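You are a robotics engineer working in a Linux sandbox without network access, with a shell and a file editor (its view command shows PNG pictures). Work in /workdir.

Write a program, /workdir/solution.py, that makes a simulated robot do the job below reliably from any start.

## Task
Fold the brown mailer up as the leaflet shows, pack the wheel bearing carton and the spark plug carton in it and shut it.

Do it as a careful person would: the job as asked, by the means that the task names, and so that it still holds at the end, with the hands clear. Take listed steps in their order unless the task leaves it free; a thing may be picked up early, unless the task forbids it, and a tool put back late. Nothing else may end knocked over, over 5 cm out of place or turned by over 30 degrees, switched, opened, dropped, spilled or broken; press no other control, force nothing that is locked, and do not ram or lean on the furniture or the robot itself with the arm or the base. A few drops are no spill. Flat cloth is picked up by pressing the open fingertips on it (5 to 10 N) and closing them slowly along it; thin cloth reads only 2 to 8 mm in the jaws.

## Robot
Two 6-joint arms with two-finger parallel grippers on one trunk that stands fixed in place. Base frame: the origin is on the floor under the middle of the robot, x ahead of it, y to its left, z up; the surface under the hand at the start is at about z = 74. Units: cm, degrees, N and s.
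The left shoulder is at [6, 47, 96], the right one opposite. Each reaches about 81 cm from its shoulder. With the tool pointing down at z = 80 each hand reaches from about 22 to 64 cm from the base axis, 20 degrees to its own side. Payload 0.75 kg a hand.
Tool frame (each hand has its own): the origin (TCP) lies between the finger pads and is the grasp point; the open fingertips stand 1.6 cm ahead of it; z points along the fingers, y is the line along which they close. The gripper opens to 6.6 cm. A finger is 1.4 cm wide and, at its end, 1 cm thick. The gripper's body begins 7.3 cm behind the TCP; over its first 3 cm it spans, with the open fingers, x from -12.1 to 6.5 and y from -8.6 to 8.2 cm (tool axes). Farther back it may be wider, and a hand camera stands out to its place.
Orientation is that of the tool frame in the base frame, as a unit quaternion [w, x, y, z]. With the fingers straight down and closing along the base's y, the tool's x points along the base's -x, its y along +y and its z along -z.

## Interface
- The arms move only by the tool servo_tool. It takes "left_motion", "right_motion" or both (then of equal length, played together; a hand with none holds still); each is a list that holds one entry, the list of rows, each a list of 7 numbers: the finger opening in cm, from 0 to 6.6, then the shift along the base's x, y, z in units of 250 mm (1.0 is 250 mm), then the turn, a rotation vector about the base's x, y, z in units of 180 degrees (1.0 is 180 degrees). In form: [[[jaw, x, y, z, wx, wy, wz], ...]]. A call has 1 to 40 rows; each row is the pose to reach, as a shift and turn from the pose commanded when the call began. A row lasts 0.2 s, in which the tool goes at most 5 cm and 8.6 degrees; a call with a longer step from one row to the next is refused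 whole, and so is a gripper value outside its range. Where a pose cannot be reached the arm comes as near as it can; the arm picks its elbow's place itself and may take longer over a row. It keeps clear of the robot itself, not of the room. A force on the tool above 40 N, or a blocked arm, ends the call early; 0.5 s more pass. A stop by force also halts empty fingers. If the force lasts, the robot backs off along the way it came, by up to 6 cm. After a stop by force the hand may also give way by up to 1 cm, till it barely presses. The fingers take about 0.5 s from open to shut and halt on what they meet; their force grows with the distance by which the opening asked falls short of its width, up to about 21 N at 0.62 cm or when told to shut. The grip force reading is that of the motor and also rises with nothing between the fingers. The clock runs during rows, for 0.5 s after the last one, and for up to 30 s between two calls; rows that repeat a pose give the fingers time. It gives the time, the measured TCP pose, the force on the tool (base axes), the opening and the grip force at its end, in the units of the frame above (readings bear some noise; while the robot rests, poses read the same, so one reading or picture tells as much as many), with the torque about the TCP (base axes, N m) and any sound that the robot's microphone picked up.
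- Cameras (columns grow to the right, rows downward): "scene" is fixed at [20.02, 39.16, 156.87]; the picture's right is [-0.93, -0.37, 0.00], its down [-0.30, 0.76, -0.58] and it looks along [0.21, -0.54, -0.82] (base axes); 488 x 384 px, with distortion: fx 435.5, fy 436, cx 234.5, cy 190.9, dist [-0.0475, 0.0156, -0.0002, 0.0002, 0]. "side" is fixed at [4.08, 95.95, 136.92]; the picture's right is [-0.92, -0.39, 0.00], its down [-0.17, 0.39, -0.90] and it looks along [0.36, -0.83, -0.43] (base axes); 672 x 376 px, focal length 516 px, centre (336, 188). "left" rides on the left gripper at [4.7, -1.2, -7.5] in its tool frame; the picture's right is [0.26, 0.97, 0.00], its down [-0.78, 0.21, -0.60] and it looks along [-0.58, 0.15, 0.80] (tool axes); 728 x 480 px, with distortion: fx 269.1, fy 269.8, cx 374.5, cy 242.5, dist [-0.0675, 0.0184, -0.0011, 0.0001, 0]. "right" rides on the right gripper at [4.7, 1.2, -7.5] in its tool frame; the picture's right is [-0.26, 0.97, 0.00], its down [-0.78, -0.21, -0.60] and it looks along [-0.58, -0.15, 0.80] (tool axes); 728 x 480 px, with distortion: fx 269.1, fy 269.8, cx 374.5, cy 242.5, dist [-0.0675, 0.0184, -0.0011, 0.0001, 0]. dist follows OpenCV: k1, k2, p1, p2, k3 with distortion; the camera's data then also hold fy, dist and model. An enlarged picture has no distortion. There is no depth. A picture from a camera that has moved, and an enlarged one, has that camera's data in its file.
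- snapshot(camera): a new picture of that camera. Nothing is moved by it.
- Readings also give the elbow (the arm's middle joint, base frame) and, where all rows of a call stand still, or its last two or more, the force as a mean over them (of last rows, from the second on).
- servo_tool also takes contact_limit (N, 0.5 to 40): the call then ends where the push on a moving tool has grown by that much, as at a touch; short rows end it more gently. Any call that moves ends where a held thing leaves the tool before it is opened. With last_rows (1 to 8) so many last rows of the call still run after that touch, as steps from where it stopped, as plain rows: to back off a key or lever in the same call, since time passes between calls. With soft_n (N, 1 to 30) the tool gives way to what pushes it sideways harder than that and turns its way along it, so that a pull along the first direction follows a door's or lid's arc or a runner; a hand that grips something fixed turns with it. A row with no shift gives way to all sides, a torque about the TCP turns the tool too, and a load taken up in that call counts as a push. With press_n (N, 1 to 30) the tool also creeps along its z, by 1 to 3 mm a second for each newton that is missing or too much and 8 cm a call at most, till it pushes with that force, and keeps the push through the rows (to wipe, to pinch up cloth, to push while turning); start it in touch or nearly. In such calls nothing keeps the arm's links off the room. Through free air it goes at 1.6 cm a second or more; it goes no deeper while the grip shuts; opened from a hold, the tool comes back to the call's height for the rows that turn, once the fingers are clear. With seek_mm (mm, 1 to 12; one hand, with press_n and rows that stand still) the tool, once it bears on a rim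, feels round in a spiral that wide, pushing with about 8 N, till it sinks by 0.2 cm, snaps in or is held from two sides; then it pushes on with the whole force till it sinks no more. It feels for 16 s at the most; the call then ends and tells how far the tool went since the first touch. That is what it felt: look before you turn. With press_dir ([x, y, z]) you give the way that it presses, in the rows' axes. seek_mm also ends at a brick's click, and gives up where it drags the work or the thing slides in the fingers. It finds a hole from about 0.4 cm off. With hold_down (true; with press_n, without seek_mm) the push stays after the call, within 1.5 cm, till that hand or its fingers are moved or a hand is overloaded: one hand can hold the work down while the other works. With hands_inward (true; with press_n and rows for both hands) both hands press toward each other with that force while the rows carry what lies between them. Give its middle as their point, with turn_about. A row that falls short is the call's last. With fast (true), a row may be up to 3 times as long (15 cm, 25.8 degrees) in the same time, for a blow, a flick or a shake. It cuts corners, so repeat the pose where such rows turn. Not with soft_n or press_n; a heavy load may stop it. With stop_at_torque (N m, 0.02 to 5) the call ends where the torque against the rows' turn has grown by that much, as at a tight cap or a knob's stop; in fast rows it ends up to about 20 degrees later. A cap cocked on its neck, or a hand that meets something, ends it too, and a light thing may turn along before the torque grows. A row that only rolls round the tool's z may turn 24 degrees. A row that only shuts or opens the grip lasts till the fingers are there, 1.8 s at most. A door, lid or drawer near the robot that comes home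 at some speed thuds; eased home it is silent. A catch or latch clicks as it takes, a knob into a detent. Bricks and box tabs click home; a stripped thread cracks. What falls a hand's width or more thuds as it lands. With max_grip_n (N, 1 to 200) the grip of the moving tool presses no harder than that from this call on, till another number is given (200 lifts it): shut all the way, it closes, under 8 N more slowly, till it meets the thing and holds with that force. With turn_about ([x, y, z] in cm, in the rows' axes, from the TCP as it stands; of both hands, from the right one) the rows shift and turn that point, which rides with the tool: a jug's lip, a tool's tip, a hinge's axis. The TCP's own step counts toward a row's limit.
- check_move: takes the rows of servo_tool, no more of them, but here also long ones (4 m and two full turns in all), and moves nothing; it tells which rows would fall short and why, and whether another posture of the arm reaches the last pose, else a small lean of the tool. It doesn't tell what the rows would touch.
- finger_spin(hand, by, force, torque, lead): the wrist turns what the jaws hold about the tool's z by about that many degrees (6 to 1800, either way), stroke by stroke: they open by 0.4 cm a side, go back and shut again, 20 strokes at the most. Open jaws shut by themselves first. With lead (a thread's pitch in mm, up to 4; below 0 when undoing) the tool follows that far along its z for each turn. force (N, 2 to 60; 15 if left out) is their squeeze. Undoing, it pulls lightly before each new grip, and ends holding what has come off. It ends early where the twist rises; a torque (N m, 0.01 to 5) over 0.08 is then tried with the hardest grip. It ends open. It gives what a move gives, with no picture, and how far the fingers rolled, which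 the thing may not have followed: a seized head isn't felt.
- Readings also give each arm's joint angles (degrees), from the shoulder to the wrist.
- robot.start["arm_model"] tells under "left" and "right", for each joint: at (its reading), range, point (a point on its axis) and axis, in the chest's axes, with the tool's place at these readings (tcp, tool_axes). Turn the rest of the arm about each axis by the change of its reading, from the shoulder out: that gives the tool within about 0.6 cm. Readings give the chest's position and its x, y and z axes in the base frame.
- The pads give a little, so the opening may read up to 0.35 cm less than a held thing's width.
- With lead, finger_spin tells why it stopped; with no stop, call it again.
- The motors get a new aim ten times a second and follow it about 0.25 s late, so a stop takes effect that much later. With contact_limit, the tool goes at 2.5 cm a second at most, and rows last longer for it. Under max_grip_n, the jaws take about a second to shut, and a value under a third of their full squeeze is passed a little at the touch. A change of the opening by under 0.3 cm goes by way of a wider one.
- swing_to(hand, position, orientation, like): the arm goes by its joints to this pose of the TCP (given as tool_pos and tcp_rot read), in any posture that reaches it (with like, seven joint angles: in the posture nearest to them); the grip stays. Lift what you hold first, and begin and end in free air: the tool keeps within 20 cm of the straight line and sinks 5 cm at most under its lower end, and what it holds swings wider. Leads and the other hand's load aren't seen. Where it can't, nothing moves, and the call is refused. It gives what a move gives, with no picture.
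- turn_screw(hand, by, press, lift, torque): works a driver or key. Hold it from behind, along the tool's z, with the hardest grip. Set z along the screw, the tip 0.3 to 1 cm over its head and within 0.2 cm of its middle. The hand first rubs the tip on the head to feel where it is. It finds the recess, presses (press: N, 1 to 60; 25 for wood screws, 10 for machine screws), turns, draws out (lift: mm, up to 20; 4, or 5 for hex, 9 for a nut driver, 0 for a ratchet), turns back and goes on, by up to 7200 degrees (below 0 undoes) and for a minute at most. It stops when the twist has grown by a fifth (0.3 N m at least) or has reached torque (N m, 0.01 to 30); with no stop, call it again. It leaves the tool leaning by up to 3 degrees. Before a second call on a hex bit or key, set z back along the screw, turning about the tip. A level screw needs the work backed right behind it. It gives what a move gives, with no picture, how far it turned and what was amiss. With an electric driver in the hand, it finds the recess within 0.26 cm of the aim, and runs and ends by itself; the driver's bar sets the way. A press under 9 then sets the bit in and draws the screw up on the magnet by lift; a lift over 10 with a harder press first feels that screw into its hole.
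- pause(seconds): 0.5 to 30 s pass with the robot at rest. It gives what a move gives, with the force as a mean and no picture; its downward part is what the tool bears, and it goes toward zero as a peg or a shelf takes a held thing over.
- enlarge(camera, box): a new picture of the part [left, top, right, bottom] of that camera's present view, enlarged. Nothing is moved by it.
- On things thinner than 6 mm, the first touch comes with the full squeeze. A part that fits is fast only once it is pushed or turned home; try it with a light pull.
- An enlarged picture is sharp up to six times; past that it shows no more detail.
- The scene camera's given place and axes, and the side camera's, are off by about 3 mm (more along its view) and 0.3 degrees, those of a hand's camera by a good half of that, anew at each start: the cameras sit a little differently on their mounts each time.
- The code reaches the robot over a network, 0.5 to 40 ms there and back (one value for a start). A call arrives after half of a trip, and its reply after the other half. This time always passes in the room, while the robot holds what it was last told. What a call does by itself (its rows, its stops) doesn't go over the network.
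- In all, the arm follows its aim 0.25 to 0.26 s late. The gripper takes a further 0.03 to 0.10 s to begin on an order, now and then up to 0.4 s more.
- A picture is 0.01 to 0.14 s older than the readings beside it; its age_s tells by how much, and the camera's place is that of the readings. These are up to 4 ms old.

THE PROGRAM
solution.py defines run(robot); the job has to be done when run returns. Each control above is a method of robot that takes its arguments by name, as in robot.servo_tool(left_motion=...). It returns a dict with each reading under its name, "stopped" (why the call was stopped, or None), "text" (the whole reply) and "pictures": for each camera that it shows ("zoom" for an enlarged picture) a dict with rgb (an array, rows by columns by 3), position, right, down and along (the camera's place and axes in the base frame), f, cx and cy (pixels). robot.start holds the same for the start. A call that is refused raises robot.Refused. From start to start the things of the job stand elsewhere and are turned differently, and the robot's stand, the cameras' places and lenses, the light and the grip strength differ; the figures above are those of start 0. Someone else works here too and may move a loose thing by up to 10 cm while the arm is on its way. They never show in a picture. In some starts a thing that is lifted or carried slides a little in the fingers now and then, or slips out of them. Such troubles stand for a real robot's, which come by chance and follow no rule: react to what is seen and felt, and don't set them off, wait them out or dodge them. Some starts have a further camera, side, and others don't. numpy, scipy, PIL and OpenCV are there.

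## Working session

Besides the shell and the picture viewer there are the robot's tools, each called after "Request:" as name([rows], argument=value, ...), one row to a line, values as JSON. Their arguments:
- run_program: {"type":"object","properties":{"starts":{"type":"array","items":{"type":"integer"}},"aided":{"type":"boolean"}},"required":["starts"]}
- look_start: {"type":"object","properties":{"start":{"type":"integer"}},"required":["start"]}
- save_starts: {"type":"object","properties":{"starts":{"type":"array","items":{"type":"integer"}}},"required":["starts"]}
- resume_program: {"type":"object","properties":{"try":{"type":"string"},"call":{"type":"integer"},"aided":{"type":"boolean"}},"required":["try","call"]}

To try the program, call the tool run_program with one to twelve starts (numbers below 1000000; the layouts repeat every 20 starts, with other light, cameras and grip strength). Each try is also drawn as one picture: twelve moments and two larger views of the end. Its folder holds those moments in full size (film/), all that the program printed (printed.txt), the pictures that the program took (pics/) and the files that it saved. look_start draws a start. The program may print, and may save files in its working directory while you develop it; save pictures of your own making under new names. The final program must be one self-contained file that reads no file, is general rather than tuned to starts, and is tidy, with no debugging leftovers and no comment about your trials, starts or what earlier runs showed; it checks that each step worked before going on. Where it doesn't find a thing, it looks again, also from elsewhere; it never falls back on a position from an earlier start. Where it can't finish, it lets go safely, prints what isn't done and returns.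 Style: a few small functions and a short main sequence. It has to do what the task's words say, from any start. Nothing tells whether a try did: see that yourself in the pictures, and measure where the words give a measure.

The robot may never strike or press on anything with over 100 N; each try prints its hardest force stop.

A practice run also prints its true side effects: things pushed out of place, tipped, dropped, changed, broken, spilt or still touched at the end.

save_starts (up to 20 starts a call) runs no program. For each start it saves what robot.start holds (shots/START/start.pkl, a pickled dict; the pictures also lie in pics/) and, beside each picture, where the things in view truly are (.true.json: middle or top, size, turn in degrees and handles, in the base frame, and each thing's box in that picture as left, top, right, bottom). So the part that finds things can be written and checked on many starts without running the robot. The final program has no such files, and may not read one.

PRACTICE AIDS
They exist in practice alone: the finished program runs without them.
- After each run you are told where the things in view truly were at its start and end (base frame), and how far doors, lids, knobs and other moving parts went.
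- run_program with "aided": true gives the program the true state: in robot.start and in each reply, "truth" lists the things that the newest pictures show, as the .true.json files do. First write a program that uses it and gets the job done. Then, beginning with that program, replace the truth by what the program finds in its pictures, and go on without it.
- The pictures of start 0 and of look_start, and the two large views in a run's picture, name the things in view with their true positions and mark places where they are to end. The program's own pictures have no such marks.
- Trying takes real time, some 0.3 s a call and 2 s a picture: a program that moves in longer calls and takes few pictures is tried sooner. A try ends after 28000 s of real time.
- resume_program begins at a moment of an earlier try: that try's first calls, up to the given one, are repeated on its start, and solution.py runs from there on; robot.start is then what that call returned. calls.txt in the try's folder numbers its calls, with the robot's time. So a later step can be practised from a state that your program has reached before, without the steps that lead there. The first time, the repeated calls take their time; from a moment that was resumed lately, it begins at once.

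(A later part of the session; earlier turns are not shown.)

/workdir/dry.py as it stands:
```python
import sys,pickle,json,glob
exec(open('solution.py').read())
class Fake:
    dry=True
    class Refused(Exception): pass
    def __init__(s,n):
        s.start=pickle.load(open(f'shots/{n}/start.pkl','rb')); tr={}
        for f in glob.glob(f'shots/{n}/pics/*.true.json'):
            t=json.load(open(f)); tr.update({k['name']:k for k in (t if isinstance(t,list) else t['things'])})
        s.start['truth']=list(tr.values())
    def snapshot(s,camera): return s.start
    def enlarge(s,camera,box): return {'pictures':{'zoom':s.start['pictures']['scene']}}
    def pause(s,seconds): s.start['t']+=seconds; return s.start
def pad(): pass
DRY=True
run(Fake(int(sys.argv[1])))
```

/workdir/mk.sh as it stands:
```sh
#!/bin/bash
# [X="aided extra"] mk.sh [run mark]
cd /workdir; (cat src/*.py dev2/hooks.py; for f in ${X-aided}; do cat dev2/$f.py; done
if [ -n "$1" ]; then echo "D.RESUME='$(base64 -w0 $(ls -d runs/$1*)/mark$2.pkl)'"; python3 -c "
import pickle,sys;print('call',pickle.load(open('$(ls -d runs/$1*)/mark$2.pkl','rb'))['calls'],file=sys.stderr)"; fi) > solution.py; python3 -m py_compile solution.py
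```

```bash
cd /workdir && sed -n '/===== 12/,/===== 14/p' runs/046_start18/printed.txt | cut -c1-150 | head -24; sed -n '/===== 12/,/===== 13/p' runs/046_start17/printed.txt | grep cartons | cut -c1-150; cp solution.py /tmp/sol_hook.py; ./mk.sh; for s in 17 18; do python3 dev2/dry.py $s 14 2>&1 | sed -n '/===== 12/,$p' | grep -v '^ *$'; done; grep -h "someone\|moved\|Someone" runs/046*/printed.txt runs/046*/*.txt | head -3; ls runs/046_start17
```

```text
===== 12 pack['wheel bearing carton'] call 408 t697
  look t709 [] Rbe=89 Rwin=18 x=37.9 y=1.4
  cartons [([28.2, -26.9, 74.8], 90.0, 0), ([46.8, -27.1, 75.0], -1.0, 0)]
  cartons [([28.2, -26.9, 74.8], 90.0, 0), ([46.8, -27.1, 75.0], -1.0, 0)]
  # gripped wheel bearing carton 4.2
  look t725 [r0.1/14N/j4.2] 
  .placed t731 [r0.3/17N/j4.2] 
  look t742 [] yaw=-87
===== 13 pack['spark plug carton'] call 446 t742
  cartons [([39.6, -1.6, 75.0], -88.0, 0), ([46.8, -27.1, 75.0], -1.0, 0)]
  cartons [([39.6, -1.6, 75.0], -88.0, 0), ([46.8, -27.1, 75.0], -1.0, 0)]
  # gripped spark plug carton 2.25
  look t756 [r0.1/13N/j2.1] 
  .placed t762 [r0.7/25N/j2.1] Rwin=-23 lid=-14 x=50.1 y=15.7 yaw=-157
  look t771 [] lid=-7 Rwin=-5 y=16.2 yaw=-161
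===== 14 fold_tuck[-1] call 476 t771
  cartons [([54.8, -27.1, 74.8], -90.0, 0), ([29.0, -27.1, 75.0], 0.0, 0)]
  cartons [([54.8, -27.1, 74.8], -90.0, 0), ([29.0, -27.1, 75.0], 0.0, 0)]
===== 12 pack['wheel bearing carton'] call 0 t632
   !! withdraw:539<release:979 l f:Ltop 0.9@1/5
   to [39.4 -2.2 74.3] [ 0.41  0.   -0.91]
   !! pack:761 r Rwin -1.0@4/14
===== 13 pack['spark plug carton'] call 0 t670
   to [37.   3.3 74.3] [ 0.08 -0.02 -1.  ]
   !! pack:768 r tuck 0.7@5/11 r lid -0.3@11/11
   !! pack:770 r lid -0.3@1/2
   !! pack:771 r lid -0.3@1/8 r tuck 0.9@6/8
The mailer is packed and shut.
looks 34 t 695.7999999999998
===== 12 pack['wheel bearing carton'] call 0 t621
   !! withdraw:539<release:979 l f:Ltop 0.9@1/5
   to [39.4 -2.2 74.3] [ 0.41  0.   -0.91]
===== 13 pack['spark plug carton'] call 0 t661
   to [37.   3.3 74.3] [ 0.08 -0.02 -1.  ]
   !! pack:768 r tuck 0.7@5/11 r lid -0.3@11/11
   !! pack:770 r lid -0.3@1/2
   !! pack:771 r lid -0.3@1/8 r tuck 0.9@6/8
The mailer is packed and shut.
looks 32 t 687.0999999999998
fold_tuck [-1]: servo_tool was refused: row 1 steps farther than a row can; nothing moved
fold_tuck [-1]: servo_tool was refused: row 1 steps farther than a row can; nothing moved
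fold_tuck [-1]: servo_tool was refused: row 1 steps farther than a row can; nothing moved
calls.txt
film
film.png
log.pkl
mark1.pkl
mark10.pkl
mark11.pkl
mark12.pkl
mark13.pkl
mark14.pkl
mark2.pkl
mark3.pkl
mark4.pkl
mark5.pkl
mark6.pkl
mark7.pkl
mark8.pkl
mark9.pkl
pics
printed.txt
solution.py
```

```bash
cd /workdir && for s in 7 19; do sed -n '/===== 11/,/===== 12/p' runs/046_start$s/printed.txt | grep -v "stops so\|^ *$" | cut -c1-170 | head -14; done; grep -n "" runs/046_start19/calls.txt | sed -n '455,475p' | cut -c1-60 | paste -sd' '
```

```text
===== 11 roll_side[1] call 415 t702
  .pushed t712 [l0.7/13N/j0.1 r0.1/16N/j0.0] Rwin=20 Rtop=4
  .before t728 [l0.7/12N/j0.1 r0.2/6N/j0.0] Rwin=8
  TEXT t739 ['stopped in row 3 (right hand): the held thing left the tool; the commanded pose is now the measured one']
roll_side [1]: stopped in row 3 (right hand): the held thing left the tool; the commanded pose is now the measured one
  look t761 [] Rout=51 Rtop=54 Rinn=48 Rfe=88 y=2.0 yaw=-93
===== 11 roll_side[1] call 443 t761
  look t768 [l0.2/7N/j3.0] 
  look t776 [l0.9/17N/j0.1] y=0.4 yaw=-91
  .pushed t786 [l0.9/11N/j0.1 r0.1/16N/j0.0] Rwin=20
  TEXT t801 ['right hand out of reach, approached as far as the arm can: row 1 (row 1: joint 6 at its end (1 is at the shoulder); short by 1.2 cm and 2.0 degrees)']
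  .before t801 [l0.9/9N/j0.1 r9.5/9N/j6.6] y=0.2
  TEXT t802 ['right hand out of reach, approached as far as the arm can: row 1 (row 1: joint 6 at its end (1 is at the shoulder); short by 1.0 cm and 1.0 degrees)']
  TEXT t803 ['right hand out of reach, approached as far as the arm can: row 2 (row 2: joint 6 at its end (1 is at the shoulder); short by 1.0 cm and 1.0 degrees)']
===== 11 roll_side[1] call 400 t666
  .pushed t676 [l0.7/9N/j0.1 r0.1/16N/j0.0] Rwin=21 Rtop=7
  .before t692 [l0.7/8N/j0.1 r0.3/6N/j0.0] Rwin=10
  TEXT t703 ['stopped in row 3 (right hand): the held thing left the tool; the commanded pose is now the measured one']
roll_side [1]: stopped in row 3 (right hand): the held thing left the tool; the commanded pose is now the measured one
  look t727 [] Rout=51 Rtop=50 Rinn=48 Rfe=90 x=37.6
===== 11 roll_side[1] call 428 t727
  look t734 [l0.4/6N/j3.0] back=82 lid=-4
  look t742 [l0.8/13N/j0.2] y=0.8
  .pushed t752 [l0.8/13N/j0.2 r0.1/15N/j0.1] front=87 Rwin=33 back=84
  TEXT t771 ['right hand out of reach, approached as far as the arm can: row 40 (row 40: joint 6 at its end (1 is at the shoulder); short by 0.2 cm and 3.0 degrees)']
  .before t774 [l0.8/12N/j0.2 r0.4/9N/j6.5] Rwin=10
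  TEXT t778 ['right hand out of reach, approached as far as the arm can: row 10 (row 10: joint 6 at its end (1 is at the shoulder); short by 0.7 cm and 1.0 degrees)']
  TEXT t779 ['right hand out of reach, approached as far as the arm can: row 2 (row 2: joint 6 at its end (1 is at the shoulder); short by 1.0 cm and 8.0 degrees)']
455:455 771.2 s servo_tool 456:456 771.9 s servo_tool 457:457 773.5 s servo_tool 458:458 773.6 s enlarge 459:459 773.8 s enlarge 460:460 775.0 s servo_tool 461:461 777.6 s servo_tool 462:462 779.1 s servo_tool 463:463 780.1 s servo_tool 464:464 780.2 s enlarge 465:465 780.3 s enlarge 466:466 781.9 s servo_tool 467:467 782.9 s servo_tool 468:468 783.8 s servo_tool 469:469 783.9 s enlarge 470:470 784.0 s enlarge 471:471 785.1 s servo_tool 472:472 786.3 s servo_tool 473:473 787.1 s servo_tool 474:474 788.0 s servo_tool 475:475 788.1 s enlarge
```

```bash
cd /workdir && ls && wc -l src/*.py && cat mk.sh && cat src/a_geometry.py
```

```text
__pycache__
calfit.pkl
d.sh
dev
dev2
dry.py
ed.py
geo.py
lib.py
logs.py
mk.sh
mont.py
p.sh
pics
plot.py
pr.sh
q.sh
r.sh
rect.py
runs
shots
solution.py
src
start0
t.py
top.py
top2.py
  198 src/a_geometry.py
  222 src/b_vision.py
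  189 src/c_motion.py
   44 src/d_things.py
  558 src/e_steps.py
   39 src/f_main.py
 1250 total
#!/bin/bash
# [X="aided extra"] mk.sh [run mark]
cd /workdir; (cat src/*.py dev2/hooks.py; for f in ${X-aided}; do cat dev2/$f.py; done
if [ -n "$1" ]; then echo "D.RESUME='$(base64 -w0 $(ls -d runs/$1*)/mark$2.pkl)'"; python3 -c "
import pickle,sys;print('call',pickle.load(open('$(ls -d runs/$1*)/mark$2.pkl','rb'))['calls'],file=sys.stderr)"; fi) > solution.py; python3 -m py_compile solution.py
"""Fold the brown mailer, pack the two cartons in it and shut it.

Lengths are in cm and angles in degrees. A pose is (point, rotation matrix) of the middle between
the fingertips. Mailer coordinates: u to its right, v toward the lid, z up, from the middle of its base.
"""
import re
from collections import namedtuple
from contextlib import suppress
from functools import partial
from itertools import product

import cv2
import numpy as np
from scipy.spatial.transform import Rotation

A = np.array
UP = A([0, 0, 1.0])
TABLE = 74.0
TIP = 1.6
SIDE = {'left': 1, 'right': -1}
HAND = {-1: 'left', 1: 'right'}
FLANGE = A([[0, 0, 1.0], [0, 1, 0], [-1, 0, 0]])


class Failed(Exception):
    """A step that could not be done."""


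def norm(v):
    return np.linalg.norm(v, axis=-1)


def unit(v):
    return A(v, float) / norm(v)


def cs(angle):
    return np.cos(np.radians(angle)), np.sin(np.radians(angle))


def wrap(angle, period=360):
    return (angle + period / 2) % period - period / 2


def rot(vector):
    """Rotation matrix of a rotation vector."""
    return cv2.Rodrigues(np.radians(A(vector, float)))[0]


def rotvec(R):
    return Rotation.from_matrix(R).as_rotvec(degrees=True)


def rx(angle):
    return rot([angle, 0, 0])


def ry(angle):
    return rot([0, angle, 0])


def rz(angle):
    return rot([0, 0, angle])


def frame(z, x):
    """Tool axes with the fingers along z and the camera side toward x."""
    z = unit(z)
    x = unit(A(x, float) - z * np.dot(x, z))
    return np.c_[x, np.cross(z, x), z]


def hom(p, R):
    T = np.eye(4)
    T[:3, :3], T[:3, 3] = R, p
    return T


def apply(T, points):
    return A(points, float) @ T[:3, :3].T + T[:3, 3]


def shoulder(hand):
    return A([6, 47.0 * SIDE[hand], 96])


def chain(hand, q):
    """Shoulder, elbow, wrist, joint axes and tool axes at joint angles q."""
    s = SIDE[hand]
    R1 = rz(-s * q[0])
    R3 = R1 @ ry(q[1] + q[2] - 90)
    R4 = R3 @ rx(-s * q[3])
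    R = R4 @ ry(q[4]) @ rx(-s * q[5]) @ FLANGE
    elbow = shoulder(hand) + R1 @ ry(q[1]) @ [6, 0, 30]
    axes = A([-s * UP, R1[:, 1], R1[:, 1], -s * R3[:, 0], R4[:, 1], -s * R[:, 2]])
    return shoulder(hand), elbow, elbow + 30 * R3[:, 0], axes, R


def forward(hand, q):
    _, _, wrist, _, R = chain(hand, q)
    return wrist + (20 + TIP) * R[:, 2], R


def stretch(hand, p, R):
    """Vector from the shoulder to the wrist."""
    return p - (20 + TIP) * R[:, 2] - shoulder(hand)


def inverse(hand, p, R):
    s, d, upper = SIDE[hand], stretch(hand, p, R), np.hypot(6, 30)
    span, heading = norm(d), np.degrees(np.arctan2(d[1], d[0]))
    cosines = [(span ** 2 + 36) / (2 * upper * span), (span ** 2 - upper ** 2 - 900) / (60 * upper)]
    lift, bend = np.degrees(np.arccos(np.clip(cosines, -1, 1)))
    q1, q2 = 78.69 - np.degrees(np.arcsin(d[2] / span)) - lift, bend + 11.31
    M = (rz(heading) @ ry(q1 + q2 - 90)).T @ R @ FLANGE.T
    wrist = [-s * np.arctan2(M[1, 0], -M[2, 0]), np.arccos(np.clip(M[0, 0], -1, 1)), -s * np.arctan2(M[0, 1], M[0, 2])]
    return np.r_[-s * heading, q1, q2, np.degrees(wrist)]


def strain(hand, p, R):
    """Near zero for a pose that the arm reaches with ease, and with the gripper clear of the robot's stand."""
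    q, corners = inverse(hand, p, R), A([corner for box in hand_boxes(0)[:3] for corner in product(*box)]) @ R.T + p
    excess = [norm(stretch(hand, p, R)) - 57.5, (abs(q[5]) - 140) / 10, (abs(q[3]) - 100) / 10, (q[4] - 115) / 3,
              (25 - q[4]) / 5, 3 * np.minimum(19.5 - corners[:, 0], 85 - corners[:, 2]).max()]
    return np.maximum(excess, 0).sum() + abs(q[5]) / 500


def natural(hand, p, lean=0):
    """Tool axes with an unrolled wrist and the fingers leaning away from the shoulder."""
    out = unit((p - shoulder(hand)) * [1, 1, 0])
    return rot(np.cross(out, UP) * lean) @ frame(-UP, -out)


def hand_boxes(jaw):
    """The gripper as boxes in tool axes: camera, body, fingers."""
    boxes = [((2.3, 6.5), (-2.6, 2.6), (-11.5, -8.7)), ((-2.3, 2.3), (-8, 8), (-11.3, -8.8)),
             ((-12.1, -7), (-2.3, 2.3), (-15, -10.8)), ((-7, 2.3), (-3, 3), (-15, -12)), ((-4, 4), (-4, 4), (-25, -12))]
    for s, (z0, z1, x, y) in product((-1, 1), ((-1.5, 0, .7, 1), (-3.2, -1.5, 1.3, 1.6), (-5, -3.2, 2, 2.4), (-8.8, -5, 2.8, 2.8))):
        boxes.append(((-x, x), sorted((s * jaw / 2, s * (jaw / 2 + y))), (z0, z1)))
    return A(boxes)


# The mailer's panels: parent, a point of the crease, the crease's axis and the outline in the flat blank.
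THICK = 0.16


def mirrored(half):
    return half + [(-u, v) for u, v in half[::-1]]


def blank_panels():
    panels = {
        'base': (None, (0, 0), (1, 0), mirrored([(8.58, -4.6), (8.58, 4.6)])),
        'front': ('base', (0, -4.6), (-1, 0), mirrored([(.01, -9.4), (.6, -9.6), (.95, -10), (1.08, -10.45), (8.34, -10.45), (8.34, -4.6)])),
        'back': ('base', (0, 4.6), (1, 0), mirrored([(8.34, 4.6), (8.34, 10.5)])),
        'lid': ('back', (0, 10.5), (1, 0), mirrored([(7.77, 10.5), (7.77, 19.45)])),
        'tuck': ('lid', (0, 19.45), (1, 0), mirrored([(7.36, 19.45), (7.36, 22.6), (7.18, 23.5), (6.7, 24.2), (6, 24.65), (5.2, 24.8)]))}
    for s, side in HAND.items():
        for name, parent, u, outline in (
                ('outer', 'base', 8.58, [(8.58, -4.65), (14.47, -4.65), (14.47, 4.65), (8.58, 4.65)]),
                ('top', side + ' outer', 14.47, [(14.47, -4.38), (14.96, -4.36), (14.96, 4.36), (14.47, 4.38)]),
                ('inner', side + ' top', 14.96, [(14.96, -4.36), (20.62, -4.08), (20.62, 4.08), (14.96, 4.36)]),
                ('front ear', 'front', 8.34, [(8.34, -10.3), (10, -10.22), (12.47, -8.75), (12.47, -5.2), (12.05, -4.8), (8.34, -4.8)]),
                ('back ear', 'back', 8.34, [(8.34, 4.8), (12.05, 4.8), (12.47, 5.2), (12.47, 8.75), (10, 10.22), (8.34, 10.3)]),
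                ('wing', 'lid', 7.77, [(7.77, 10.7), (8.6, 10.85), (9.5, 11.2), (10.3, 11.7), (11.2, 12.4), (12, 13.3),
                                       (12.82, 14.45), (12.82, 17.15), (7.77, 18.95)])):
            panels[f'{side} {name}'] = (parent, (s * u, 0), (0, -s), [(s * a, b) for a, b in outline][::s])
    return panels


PANELS = blank_panels()
CREASES = list(PANELS)[1:]


def place(state):
    """Each panel's transform from blank to base coordinates; state holds x, y, yaw and the creases' angles."""
    T = {'base': hom([state['x'], state['y'], TABLE + THICK / 2], rz(state['yaw']))}
    for name in CREASES:
        parent, at, axis, _ = PANELS[name]
        R, at = rot(A([*axis, 0]) * state.get(name, 0)), A([*at, 0])
        T[name] = T[parent] @ hom(at - R @ at, R)
    return T


def edge_points(name, spacing):
    """Points along a panel's outline, each with the outline's direction."""
    corners = A([(u, v, 0) for u, v in PANELS[name][3]])
    return [(a + (b - a) * t, unit(b - a)) for a, b in zip(corners, np.roll(corners, -1, 0))
            for t in np.linspace(0, 1, int(norm(b - a) / spacing) + 1, endpoint=False)]


EDGE_PANEL, EDGE, ALONG = map(A, zip(*[(i, *e) for i, name in enumerate(PANELS) for e in edge_points(name, .5)]))


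def in_room(state, points, panel=EDGE_PANEL):
    """Blank points, each on its panel, in base coordinates."""
    T = A(list(place(state).values()))[panel]
    return np.einsum('nij,nj->ni', T[:, :3, :3], points) + T[:, :3, 3]
```

```bash
cd /workdir && cat src/b_vision.py src/c_motion.py
```

```text
# Seeing

def reading(reply, hand):
    w, x, y, z = reply[hand + '_tcp_rot']
    R = Rotation.from_quat([x, y, z, w]).as_matrix()
    return A(reply[hand + '_tool_pos']) + TIP * R[:, 2], R


def sample(image, xy):
    """Interpolated values at pixel positions, NaN outside the picture."""
    flat = np.nan_to_num(xy).reshape(len(xy), -1, 2).astype('f')
    values = cv2.remap(image, flat[..., 0], flat[..., 1], cv2.INTER_LINEAR, borderValue=(np.nan,) * 3)
    return values.reshape(xy.shape[:-1] + image.shape[2:])


def cardness(rgb):
    return (rgb[..., 0] - .6 * rgb[..., 1] - .4 * rgb[..., 2]) / (rgb.sum(-1) + 25)


def new_calibration():
    """Per camera its mounting error and the cardness of table and card; per arm its joints' errors."""
    keys = [*SIDE, *(camera + ' mount' for camera in ('scene', 'side', *SIDE))]
    return {key: np.zeros(6) for key in keys}


class View:
    """One picture with the robot's posture at that moment."""

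    def __init__(self, camera, picture, reply, cal):
        self.camera, self.picture = camera, picture
        self.joints = {hand: inverse(hand, *reading(reply, hand)) for hand in SIDE}
        self.jaws = {hand: reply[hand + '_opening'] for hand in SIDE}
        self.mount = hom(picture['position'], np.c_[picture['right'], picture['down'], picture['along']])
        if camera in SIDE:
            self.mount = np.linalg.inv(hom(*reading(reply, camera))) @ self.mount
        self.rgb = cv2.GaussianBlur(picture['rgb'].astype('f'), (0, 0), .7)
        self.update(cal)

    def pose(self, cal):
        error = cal[self.camera + ' mount']
        T = self.mount @ hom(error[:3], rot(error[3:]))
        return hom(*forward(self.camera, self.joints[self.camera] + cal[self.camera])) @ T if self.camera in SIDE else T

    def update(self, cal):
        """Work out the camera's place, the robot's pixels and how much each pixel looks like card (0 to 1)."""
        self.T, colour = self.pose(cal), cardness(self.rgb)
        self.robot = self.robot_mask(cal)
        table = np.median(colour)
        table, card = cal.get(self.camera + ' colours', (table, table + .12))
        self.card = np.clip((colour - table) / (card - table), 0, 1).astype('f')

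    def project(self, points, T=None):
        T, c = self.T if T is None else T, self.picture
        d = (points - T[:3, 3]) @ T[:3, :3]
        x, y = (d[..., i] / np.maximum(d[..., 2], .5) for i in (0, 1))
        k1, k2, p1, p2, _ = c.get('dist', np.zeros(5))
        r = np.minimum(x * x + y * y, 4)
        g = 1 + k1 * r + k2 * r * r
        x, y = x * g + 2 * p1 * x * y + p2 * (r + 2 * x * x), y * g + p1 * (r + 2 * y * y) + 2 * p2 * x * y
        return np.clip(np.stack([x * c['f'] + c['cx'], y * c.get('fy', c['f']) + c['cy']], -1), -1e4, 1e4)

    def rays(self, pixels):
        c = self.picture
        K = A([[c['f'], 0, c['cx']], [0, c.get('fy', c['f']), c['cy']], [0, 0, 1]], float)
        xy = cv2.undistortPoints(A(pixels, float).reshape(-1, 1, 2), K, A(c.get('dist', np.zeros(5)), float))[:, 0]
        return np.c_[xy, np.ones(len(xy))] @ self.T[:3, :3].T

    def robot_mask(self, cal):
        height, width = self.rgb.shape[:2]
        grid = np.stack(np.meshgrid(np.arange(3, width, 6), np.arange(3, height, 6)), -1)
        rays, solids = self.rays(grid), [(np.eye(4), A([((-20, 19), (-60, 60), (80, 84))]))]
        for hand, q in self.joints.items():
            base, elbow, wrist, axes, _ = chain(hand, q + cal[hand])
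            own = int(hand == self.camera)
            boxes = hand_boxes(self.jaws[hand])[own:] + A([-1, 1]) * (.15 if own else .7)
            solids.append((hom(*forward(hand, q + cal[hand])), boxes))
            for a, b in ((base - 13 * UP, base), (base, elbow), (elbow, wrist)):
                solids.append((hom(a, frame(b - a, axes[1])), A([((-5, 5), (-6, 6), (-4, norm(b - a) + 4))])))
        hit = np.zeros(len(rays), bool)
        for T, boxes in solids:
            origin, slopes = (self.T[:3, 3] - T[:3, 3]) @ T[:3, :3], 1 / (rays @ T[:3, :3] + 1e-9)
            for box in boxes:
                a, b = (box[:, 0] - origin) * slopes, (box[:, 1] - origin) * slopes
                hit |= np.maximum(np.minimum(a, b).max(1), 0) < np.maximum(a, b).min(1)
        mask = cv2.dilate(hit.reshape(grid.shape[:2]).astype('f'), np.ones((2, 2)))
        return cv2.resize(mask, (width, height))

    def render(self, room, T=None, scale=1):
        """The mailer's silhouette, given its edge points."""
        T = self.T if T is None else T
        mask = np.zeros((A(self.rgb.shape[:2]) * scale).astype(int), np.uint8)
        pixels = np.round(((self.project(room, T) + .5) * scale - .5) * 8).astype(np.int32)
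        ahead = (room - T[:3, 3]) @ T[:3, 2] > 1
        for i in range(len(PANELS)):
            outline = pixels[ahead & (EDGE_PANEL == i)]
            if len(outline) > 2:
                cv2.fillPoly(mask, [outline], 1, shift=3)
        return mask

    def contour(self, state, T):
        """The edge points that lie on the silhouette: panel, blank point, pixel and outward normal."""
        inner = EDGE + ALONG * .1
        room = in_room(state, inner)
        middle, ahead, beside, above = (self.project(in_room(state, inner + d), T) for d in
                                        (0, ALONG * .05, np.cross(ALONG, UP) * .05, UP * .05))
        normal = (ahead - middle)[:, ::-1] * [1, -1]
        normal *= (np.sign(((beside - middle) * normal).sum(1)) / (norm(normal) + 1e-9))[:, None]
        points = inner + np.sign(((above - middle) * normal).sum(1))[:, None] * UP * THICK / 2
        pixels = self.project(in_room(state, points), T)
        outside = pixels[:, None] + normal[:, None] * A([2, 4, 6])[:, None]
        covered = sample(self.render(in_room(state, EDGE), T, 2).astype('f'), outside * 2 + .5).max(1) + sample(self.robot, outside).max(1)
        keep = (covered == 0) & ((room - T[:3, 3]) @ T[:3, 2] > 3)
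        return EDGE_PANEL[keep], points[keep], pixels[keep], normal[keep]

    def match(self, state, T, reach):
        """The contour's points, each moved to the strongest card edge within reach (pixels)."""
        panel, points, pixels, normal = self.contour(state, T)
        if not len(panel):
            return panel, points, pixels, normal
        steps, k = np.arange(-reach - 3, reach + 4), np.arange(len(panel))
        line = pixels[:, None] + normal[:, None] * steps[:, None]
        card = sample(self.card, line)
        drop = (card[:, 1:-5] + card[:, 2:-4] - card[:, 4:-2] - card[:, 5:-1]) / 2
        drop = np.nan_to_num(drop * (sample(self.robot, line)[:, 6:] == 0))
        best = np.argmax(drop * (1 - .4 * (steps[3:-3] / reach) ** 2), 1)
        i = np.clip(best, 1, 2 * reach - 1)
        bend = np.minimum(drop[k, i - 1] - 2 * drop[k, i] + drop[k, i + 1], -1e-6)
        shift = i - reach + np.clip((drop[k, i - 1] - drop[k, i + 1]) / 2 / bend, -1, 1)
        keep = (drop[k, best] > .25) & (best == i)
        return panel[keep], points[keep], (pixels + normal * shift[:, None])[keep], normal[keep]

    def pixel_size(self, point):
        return norm(point - self.T[:3, 3]) / self.picture['f']


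def fit(views, known, spread, reaches):
    """Adjust the entries of known (mailer state and calibration) that spread names, so that the silhouettes fit.

    Returns the adjusted entries and the share of the expected contour that was found."""
    sigma = np.concatenate([np.atleast_1d(s) for s in spread.values()])
    cuts = np.cumsum([np.size(s) for s in spread.values()])[:-1]

    def varied(x):
        parts = np.split(x * sigma, cuts)
        return {**known, **{key: known[key] + d.reshape(np.shape(known[key])) for key, d in zip(spread, parts)}}

    def misses(x, found):
        now = varied(x)
        panel, points, pixels, normal = map(np.concatenate, zip(*found))
        rooms = np.split(in_room(now, points, panel), np.cumsum([len(f[0]) for f in found])[:-1])
        return ((np.concatenate([v.project(r, v.pose(now)) for v, r in zip(views, rooms)]) - pixels) * normal).sum(1)

    x = np.zeros(len(sigma))
    for reach in reaches:
        now = varied(x)
        found = [v.match(now, v.pose(now), reach) for v in views]
        miss = misses(x, found)
        slope = np.stack([(misses(x + d * 1e-3, found) - miss) * 1e3 for d in np.eye(len(x))], 1)
        step = 0 * x
        for widen in np.linspace(3, 1, 10):
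            scale = max(reach / 6, 1) * widen
            weight = .1 / (scale ** 2 + (miss + slope @ step) ** 2)
            step = -np.linalg.solve(slope.T * weight @ slope + np.eye(len(x)), slope.T @ (weight * miss) + x)
        x = x + step
    now = varied(x)
    expected = sum(len(v.contour(now, v.pose(now))[0]) for v in views)
    return now, (abs(misses(x, found)) < 2).sum() / (expected + 20)


def find_blank(views):
    """Search the table for the flat blank; returns its state and the share of it that was seen."""
    xs, ys = np.arange(0, 85, .5), np.arange(-50, 50, .5)
    ground = np.stack([*np.meshgrid(xs, ys), np.full((len(ys), len(xs)), TABLE)], -1)
    votes = 0
    for view in views:
        evidence = np.maximum(2 * view.card - 1, view.robot - 1)
        votes = votes + np.nan_to_num(sample(evidence, view.project(ground))) * ((ground - view.T[:3, 3]) @ view.T[:3, 2] > 1)
    votes, best = np.clip(votes, -1, 1).astype('f'), (-1e9,)
    for yaw in range(-180, 180, 3):
        corners, shape = in_room({'x': 27, 'y': 27, 'yaw': yaw}, EDGE)[:, :2] * 2, np.zeros((109, 109), 'f')
        for i in range(len(PANELS)):
            cv2.fillPoly(shape, [np.round(corners[EDGE_PANEL == i]).astype(np.int32)], 1)
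        score = cv2.filter2D(votes, -1, shape, borderType=cv2.BORDER_CONSTANT) / shape.sum()
        row, column = np.unravel_index(score.argmax(), score.shape)
        best = max(best, (score.max(), xs[column], ys[row], yaw))
    return dict(dict.fromkeys(CREASES, 0.0), x=best[1], y=best[2], yaw=float(best[3])), best[0]


def learn_colours(views, state, cal):
    """Note for each camera how table and card look in it."""
    room = in_room(state, EDGE)
    for camera in {view.camera for view in views}:
        table, card = [], []
        for view in (v for v in views if v.camera == camera):
            mask, colour, free = view.render(room), cardness(view.rgb), view.robot == 0
            table.append(colour[free & (cv2.dilate(mask, np.ones((25, 25))) > cv2.dilate(mask, np.ones((7, 7))))])
            card.append(colour[free & (cv2.erode(mask, np.ones((5, 5))) > 0)])
        table, card = np.concatenate(table), np.concatenate(card)
        if min(len(table), len(card)) > 200 and np.median(card) > np.median(table) + .05:
            cal[camera + ' colours'] = (np.median(table), np.median(card))
    for view in views:
        view.update(cal)


def calibrate(views, state, cal):
    """Fit the joints' and cameras' errors to pictures of the flat blank; returns the state and how well all agree."""
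    spread = {'x': 2, 'y': 2, 'yaw': 4}
    for camera in sorted({view.camera for view in views}):
        spread[camera + ' mount'] = np.full(6, .15 if camera in SIDE else .3)
        if camera in SIDE:
            spread[camera] = A([.6, .5, .5, 1.8, 1.8, 2.5])
    for reaches in ((40, 30, 20, 12), (12, 6, 4, 3)):
        zero = new_calibration()
        known, agreement = fit(views, {**cal, **state}, spread, reaches)
        state = {key: known[key] for key in state}
        cal.update({key: known[key] for key in zero})
        for view in views:
            view.update(cal)
        learn_colours(views, state, cal)
    return state, agreement


# Moving

def subdivide(paths, step, turn):
    """Paths of (point, axes, jaw), cut alike into rows no longer than step and turn."""
    rows = [[] for _ in paths]
    for legs in zip(*(zip(path, path[1:]) for path in paths)):
        moves = [(b[0] - a[0], rotvec(b[1] @ a[1].T)) for a, b in legs]
        n = int(max(max(norm(shift) / step, norm(spin) / turn) for shift, spin in moves)) + 1
        for row, (a, b), (shift, spin) in zip(rows, legs, moves):
            row += [(a[0] + t * shift, rot(t * spin) @ a[1], b[2]) for t in np.arange(1, n + 1) / n]
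    return rows


def bulge(R, direction=UP):
    """How far the shut fingertips stand out from their middle in a direction."""
    return .6 * abs(direction @ R[:, 0]) + .9 * abs(direction @ R[:, 1])


class Arm:
    """One arm. It makes up for its joints' errors, sag and friction, so that the fingertips go where they are told."""

    def __init__(self, cell, hand):
        self.cell, self.hand, self.slack, self.height = cell, hand, np.zeros(6), 0
        self.aside = A([30.5, 22 * SIDE[hand], TABLE + 15])
        self.command, self.jaw = reading(cell.reply, hand), np.clip(cell.reply[hand + '_opening'], 0, 6.6)
        self.read(1)
        self.reset()

    def reset(self):
        self.goal, self.aim = self.pose(), self.joints

    def pose(self):
        p, R = forward(self.hand, self.joints + self.cell.cal[self.hand])
        return p + self.height * UP, R

    def friction(self, q):
        """Per joint, how far friction and weight keep it from its command."""
        out = norm((chain(self.hand, q)[2] - shoulder(self.hand))[:2])
        return A([.2, .34 + .019 * out, .42, .18, .3, .22]), A([0, .06 + .0305 * out, .27, 0, 0, 0])

    def command_for(self, q, slack):
        play, sag = self.friction(q)
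        return forward(self.hand, q + play * slack - sag)

    def read(self, trust):
        """Take in the last reply; the motors' torques tell where the command lies."""
        reply, hand = self.cell.reply, self.hand
        self.joints, self.opening = inverse(hand, *reading(reply, hand)), reply[hand + '_opening']
        base, elbow, wrist, axes, _ = chain(hand, self.joints)
        levers = (wrist - A([base, base, elbow, wrist, wrist, wrist])) / 100
        torque = ((np.cross(levers, reply[hand + '_force']) + reply[hand + '_torque']) * axes).sum(1)
        slack = self.slack.copy()
        slack[[1, 2, 4]] = (A([.8, .1, 0]) - torque[[1, 2, 4]]) / [2 * self.friction(self.joints)[0][1], 1.3, .29]
        (p, R), (p0, R0) = self.command_for(self.joints, slack), self.command
        self.command = p0 + trust * (p - p0), rot(trust * rotvec(R @ R0.T)) @ R0

    def complete(self, poses, length):
        """The path from the present goal on; what a pose leaves out stays as it is."""
        path = [(*self.goal, self.jaw)]
        for pose in poses:
            pose = pose if isinstance(pose, tuple) else (pose,)
            path.append(tuple(old if new is None else new for old, new in zip(path[-1], (*pose, None, None))))
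        return path + path[-1:] * (length + 1 - len(path))

    def commands(self, plan, fine):
        """The commands that lead along a plan; a fine move first takes up the joints' friction."""
        commands = []
        for p, R, jaw in plan:
            q = inverse(self.hand, p - self.height * UP, R) - self.cell.cal[self.hand]
            slack = np.clip(self.slack + (q - self.aim) / .05, -1, 1)
            if fine and not commands:
                commands.append((*self.command_for(self.aim, .85 * slack + .15 * self.slack), jaw))
            commands.append((*self.command_for(q, slack), jaw))
            self.slack, self.aim = slack, q
        return commands

    def row(self, p, R, jaw):
        p0, R0 = self.command
        shift = p - p0 - TIP * (R - R0)[:, 2]
        return [float(np.clip(jaw, 0, 6.6)), *(shift / 25).tolist(), *(rotvec(R @ R0.T) / 180).tolist()]

    def go(self, *poses, **options):
        self.cell.move({self: poses}, **options)

    def work(self, *poses, step=.5, **options):
        """Move slowly, in touch with something."""
        self.go(*poses, step=step, touching=True, **options)

    def grip(self, jaw):
        self.work((None, None, jaw), (None, None, jaw))

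    def reach(self, *pose, step=1):
        """Go to a pose close by, and correct until the fingertips are there."""
        self.go(pose, step=step)
        for _ in range(3):
            if norm(self.goal[0] - self.pose()[0]) > .1:
                self.go(self.goal)

    def travel(self, p, R, jaw, over=0):
        """Go to a pose through free air, at least over cm above the table, turning the way the joints turn."""
        (start, R0), floor = self.goal, TABLE + over
        start, end = (np.r_[point[:2], max(point[2], floor)] for point in (start, p))
        q0, q1 = inverse(self.hand, start, R0), inverse(self.hand, end, R)
        parts = np.linspace(0, 1, int(abs(q1 - q0).max() / 25) + 2)[1:]
        way = [(start + t * (end - start), forward(self.hand, q0 + t * (q1 - q0))[1], jaw) for t in parts]
        self.go(start, *way, (p, R), step=3.5, turn=8)

    def touch(self, p, depth):
        """From 3 cm above, press on a point of the table or the card."""
        for height in (1.6, .7):
            self.go(p + height * UP, step=.7)
        self.work(p - depth * UP, step=.4)

    def withdraw(self, length, jaw=3):
        """Open, and back off along the fingers."""
        p, R = self.goal
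        self.go((p, R, jaw), (p, R, jaw), p - length * R[:, 2])

    def turn_aside(self, R, jaw):
        """Take on other axes at the waiting place, where the hand has room to turn."""
        if norm(self.goal[0] - self.aside) > .1:
            self.travel(self.aside, self.goal[1], self.jaw, 10)
        if norm(rotvec(R @ self.goal[1].T)) > 1:
            self.travel(self.aside, R, jaw)

    def watch(self):
        """Wait at the side, with the camera on the mailer."""
        self.turn_aside(natural(self.hand, self.aside, 18), 6.6)


class Cell:
    """The robot's arms and cameras."""

    def __init__(self, robot):
        self.robot, self.reply, self.cal, self.clicks = robot, robot.start, new_calibration(), 0
        self.fixed = {name: picture for name, picture in robot.start['pictures'].items() if name not in SIDE}
        self.left, self.right = Arm(self, 'left'), Arm(self, 'right')
        self.arm = {-1: self.left, 1: self.right}

    def call(self, control, **arguments):
        try:
            self.reply = {**self.reply, **getattr(self.robot, control)(**arguments)}
        except self.robot.Refused as refusal:
            raise Failed(f'{control} was refused: {refusal}')
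        self.clicks += any(line.startswith('heard') and 'click' in line for line in self.reply['text'].splitlines())
        return self.reply

    def move(self, paths, step=2, turn=6.5, touching=False, **options):
        """Play the arms' paths together. Card that slips between touching fingers does not end the move."""
        length = max(map(len, paths.values()))
        plans = subdivide([arm.complete(poses, length) for arm, poses in paths.items()], step, turn)
        pending = [arm.commands(plan, step < 1) for arm, plan in zip(paths, plans)]
        while pending[0]:
            pending = subdivide([[(*arm.command, arm.jaw), *rest] for arm, rest in zip(paths, pending)], 4.7, 8.4)
            motions = {arm.hand + '_motion': [[arm.row(*pose) for pose in rest[:40]]] for arm, rest in zip(paths, pending)}
            reply = self.call('servo_tool', **motions, **options)
            slip = touching and re.search(r'row (\d+).*held thing left', reply['stopped'] or '')
            done = int(slip[1]) if slip else 40
            lost = bool(reply['stopped']) or 'short by' in reply['text']
            for arm, rest, plan in zip(paths, pending, plans):
                arm.command, arm.jaw, arm.goal = rest[:done][-1][:2], rest[:done][-1][2], plan[-1][:2]
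                arm.slack = arm.slack * (not lost)
                arm.read(1 if lost else 0 if touching else .5)
                if reply['stopped'] and not slip:
                    arm.reset()
                elif lost or not touching:
                    arm.aim = arm.joints
            if reply['stopped'] and not slip:
                raise Failed(reply['stopped'])
            pending = [rest[done:] for rest in pending]

    def wait(self, seconds):
        self.call('pause', seconds=seconds)

    def view(self, camera, point=None, radius=25):
        """A new picture; that of a fixed camera is enlarged round a point, if one is given."""
        if camera in SIDE or point is None:
            return View(camera, self.call('snapshot', camera=camera)['pictures'][camera], self.reply, self.cal)
        whole = View(camera, self.fixed[camera], self.reply, self.cal)
        size = A(whole.rgb.shape[1::-1])
        half = size / 2 * min(1, 2 * radius / whole.pixel_size(point) / size[1])
        middle = np.clip(whole.project(point), half, size - half)
        box = np.r_[middle - half, middle + half].astype(int).tolist()
        return View(camera, self.call('enlarge', camera=camera, box=box)['pictures']['zoom'], self.reply, self.cal)

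    def views(self, point=None, radius=25):
        return [self.view(camera, point, radius) for camera in (*self.fixed, *SIDE)]
```

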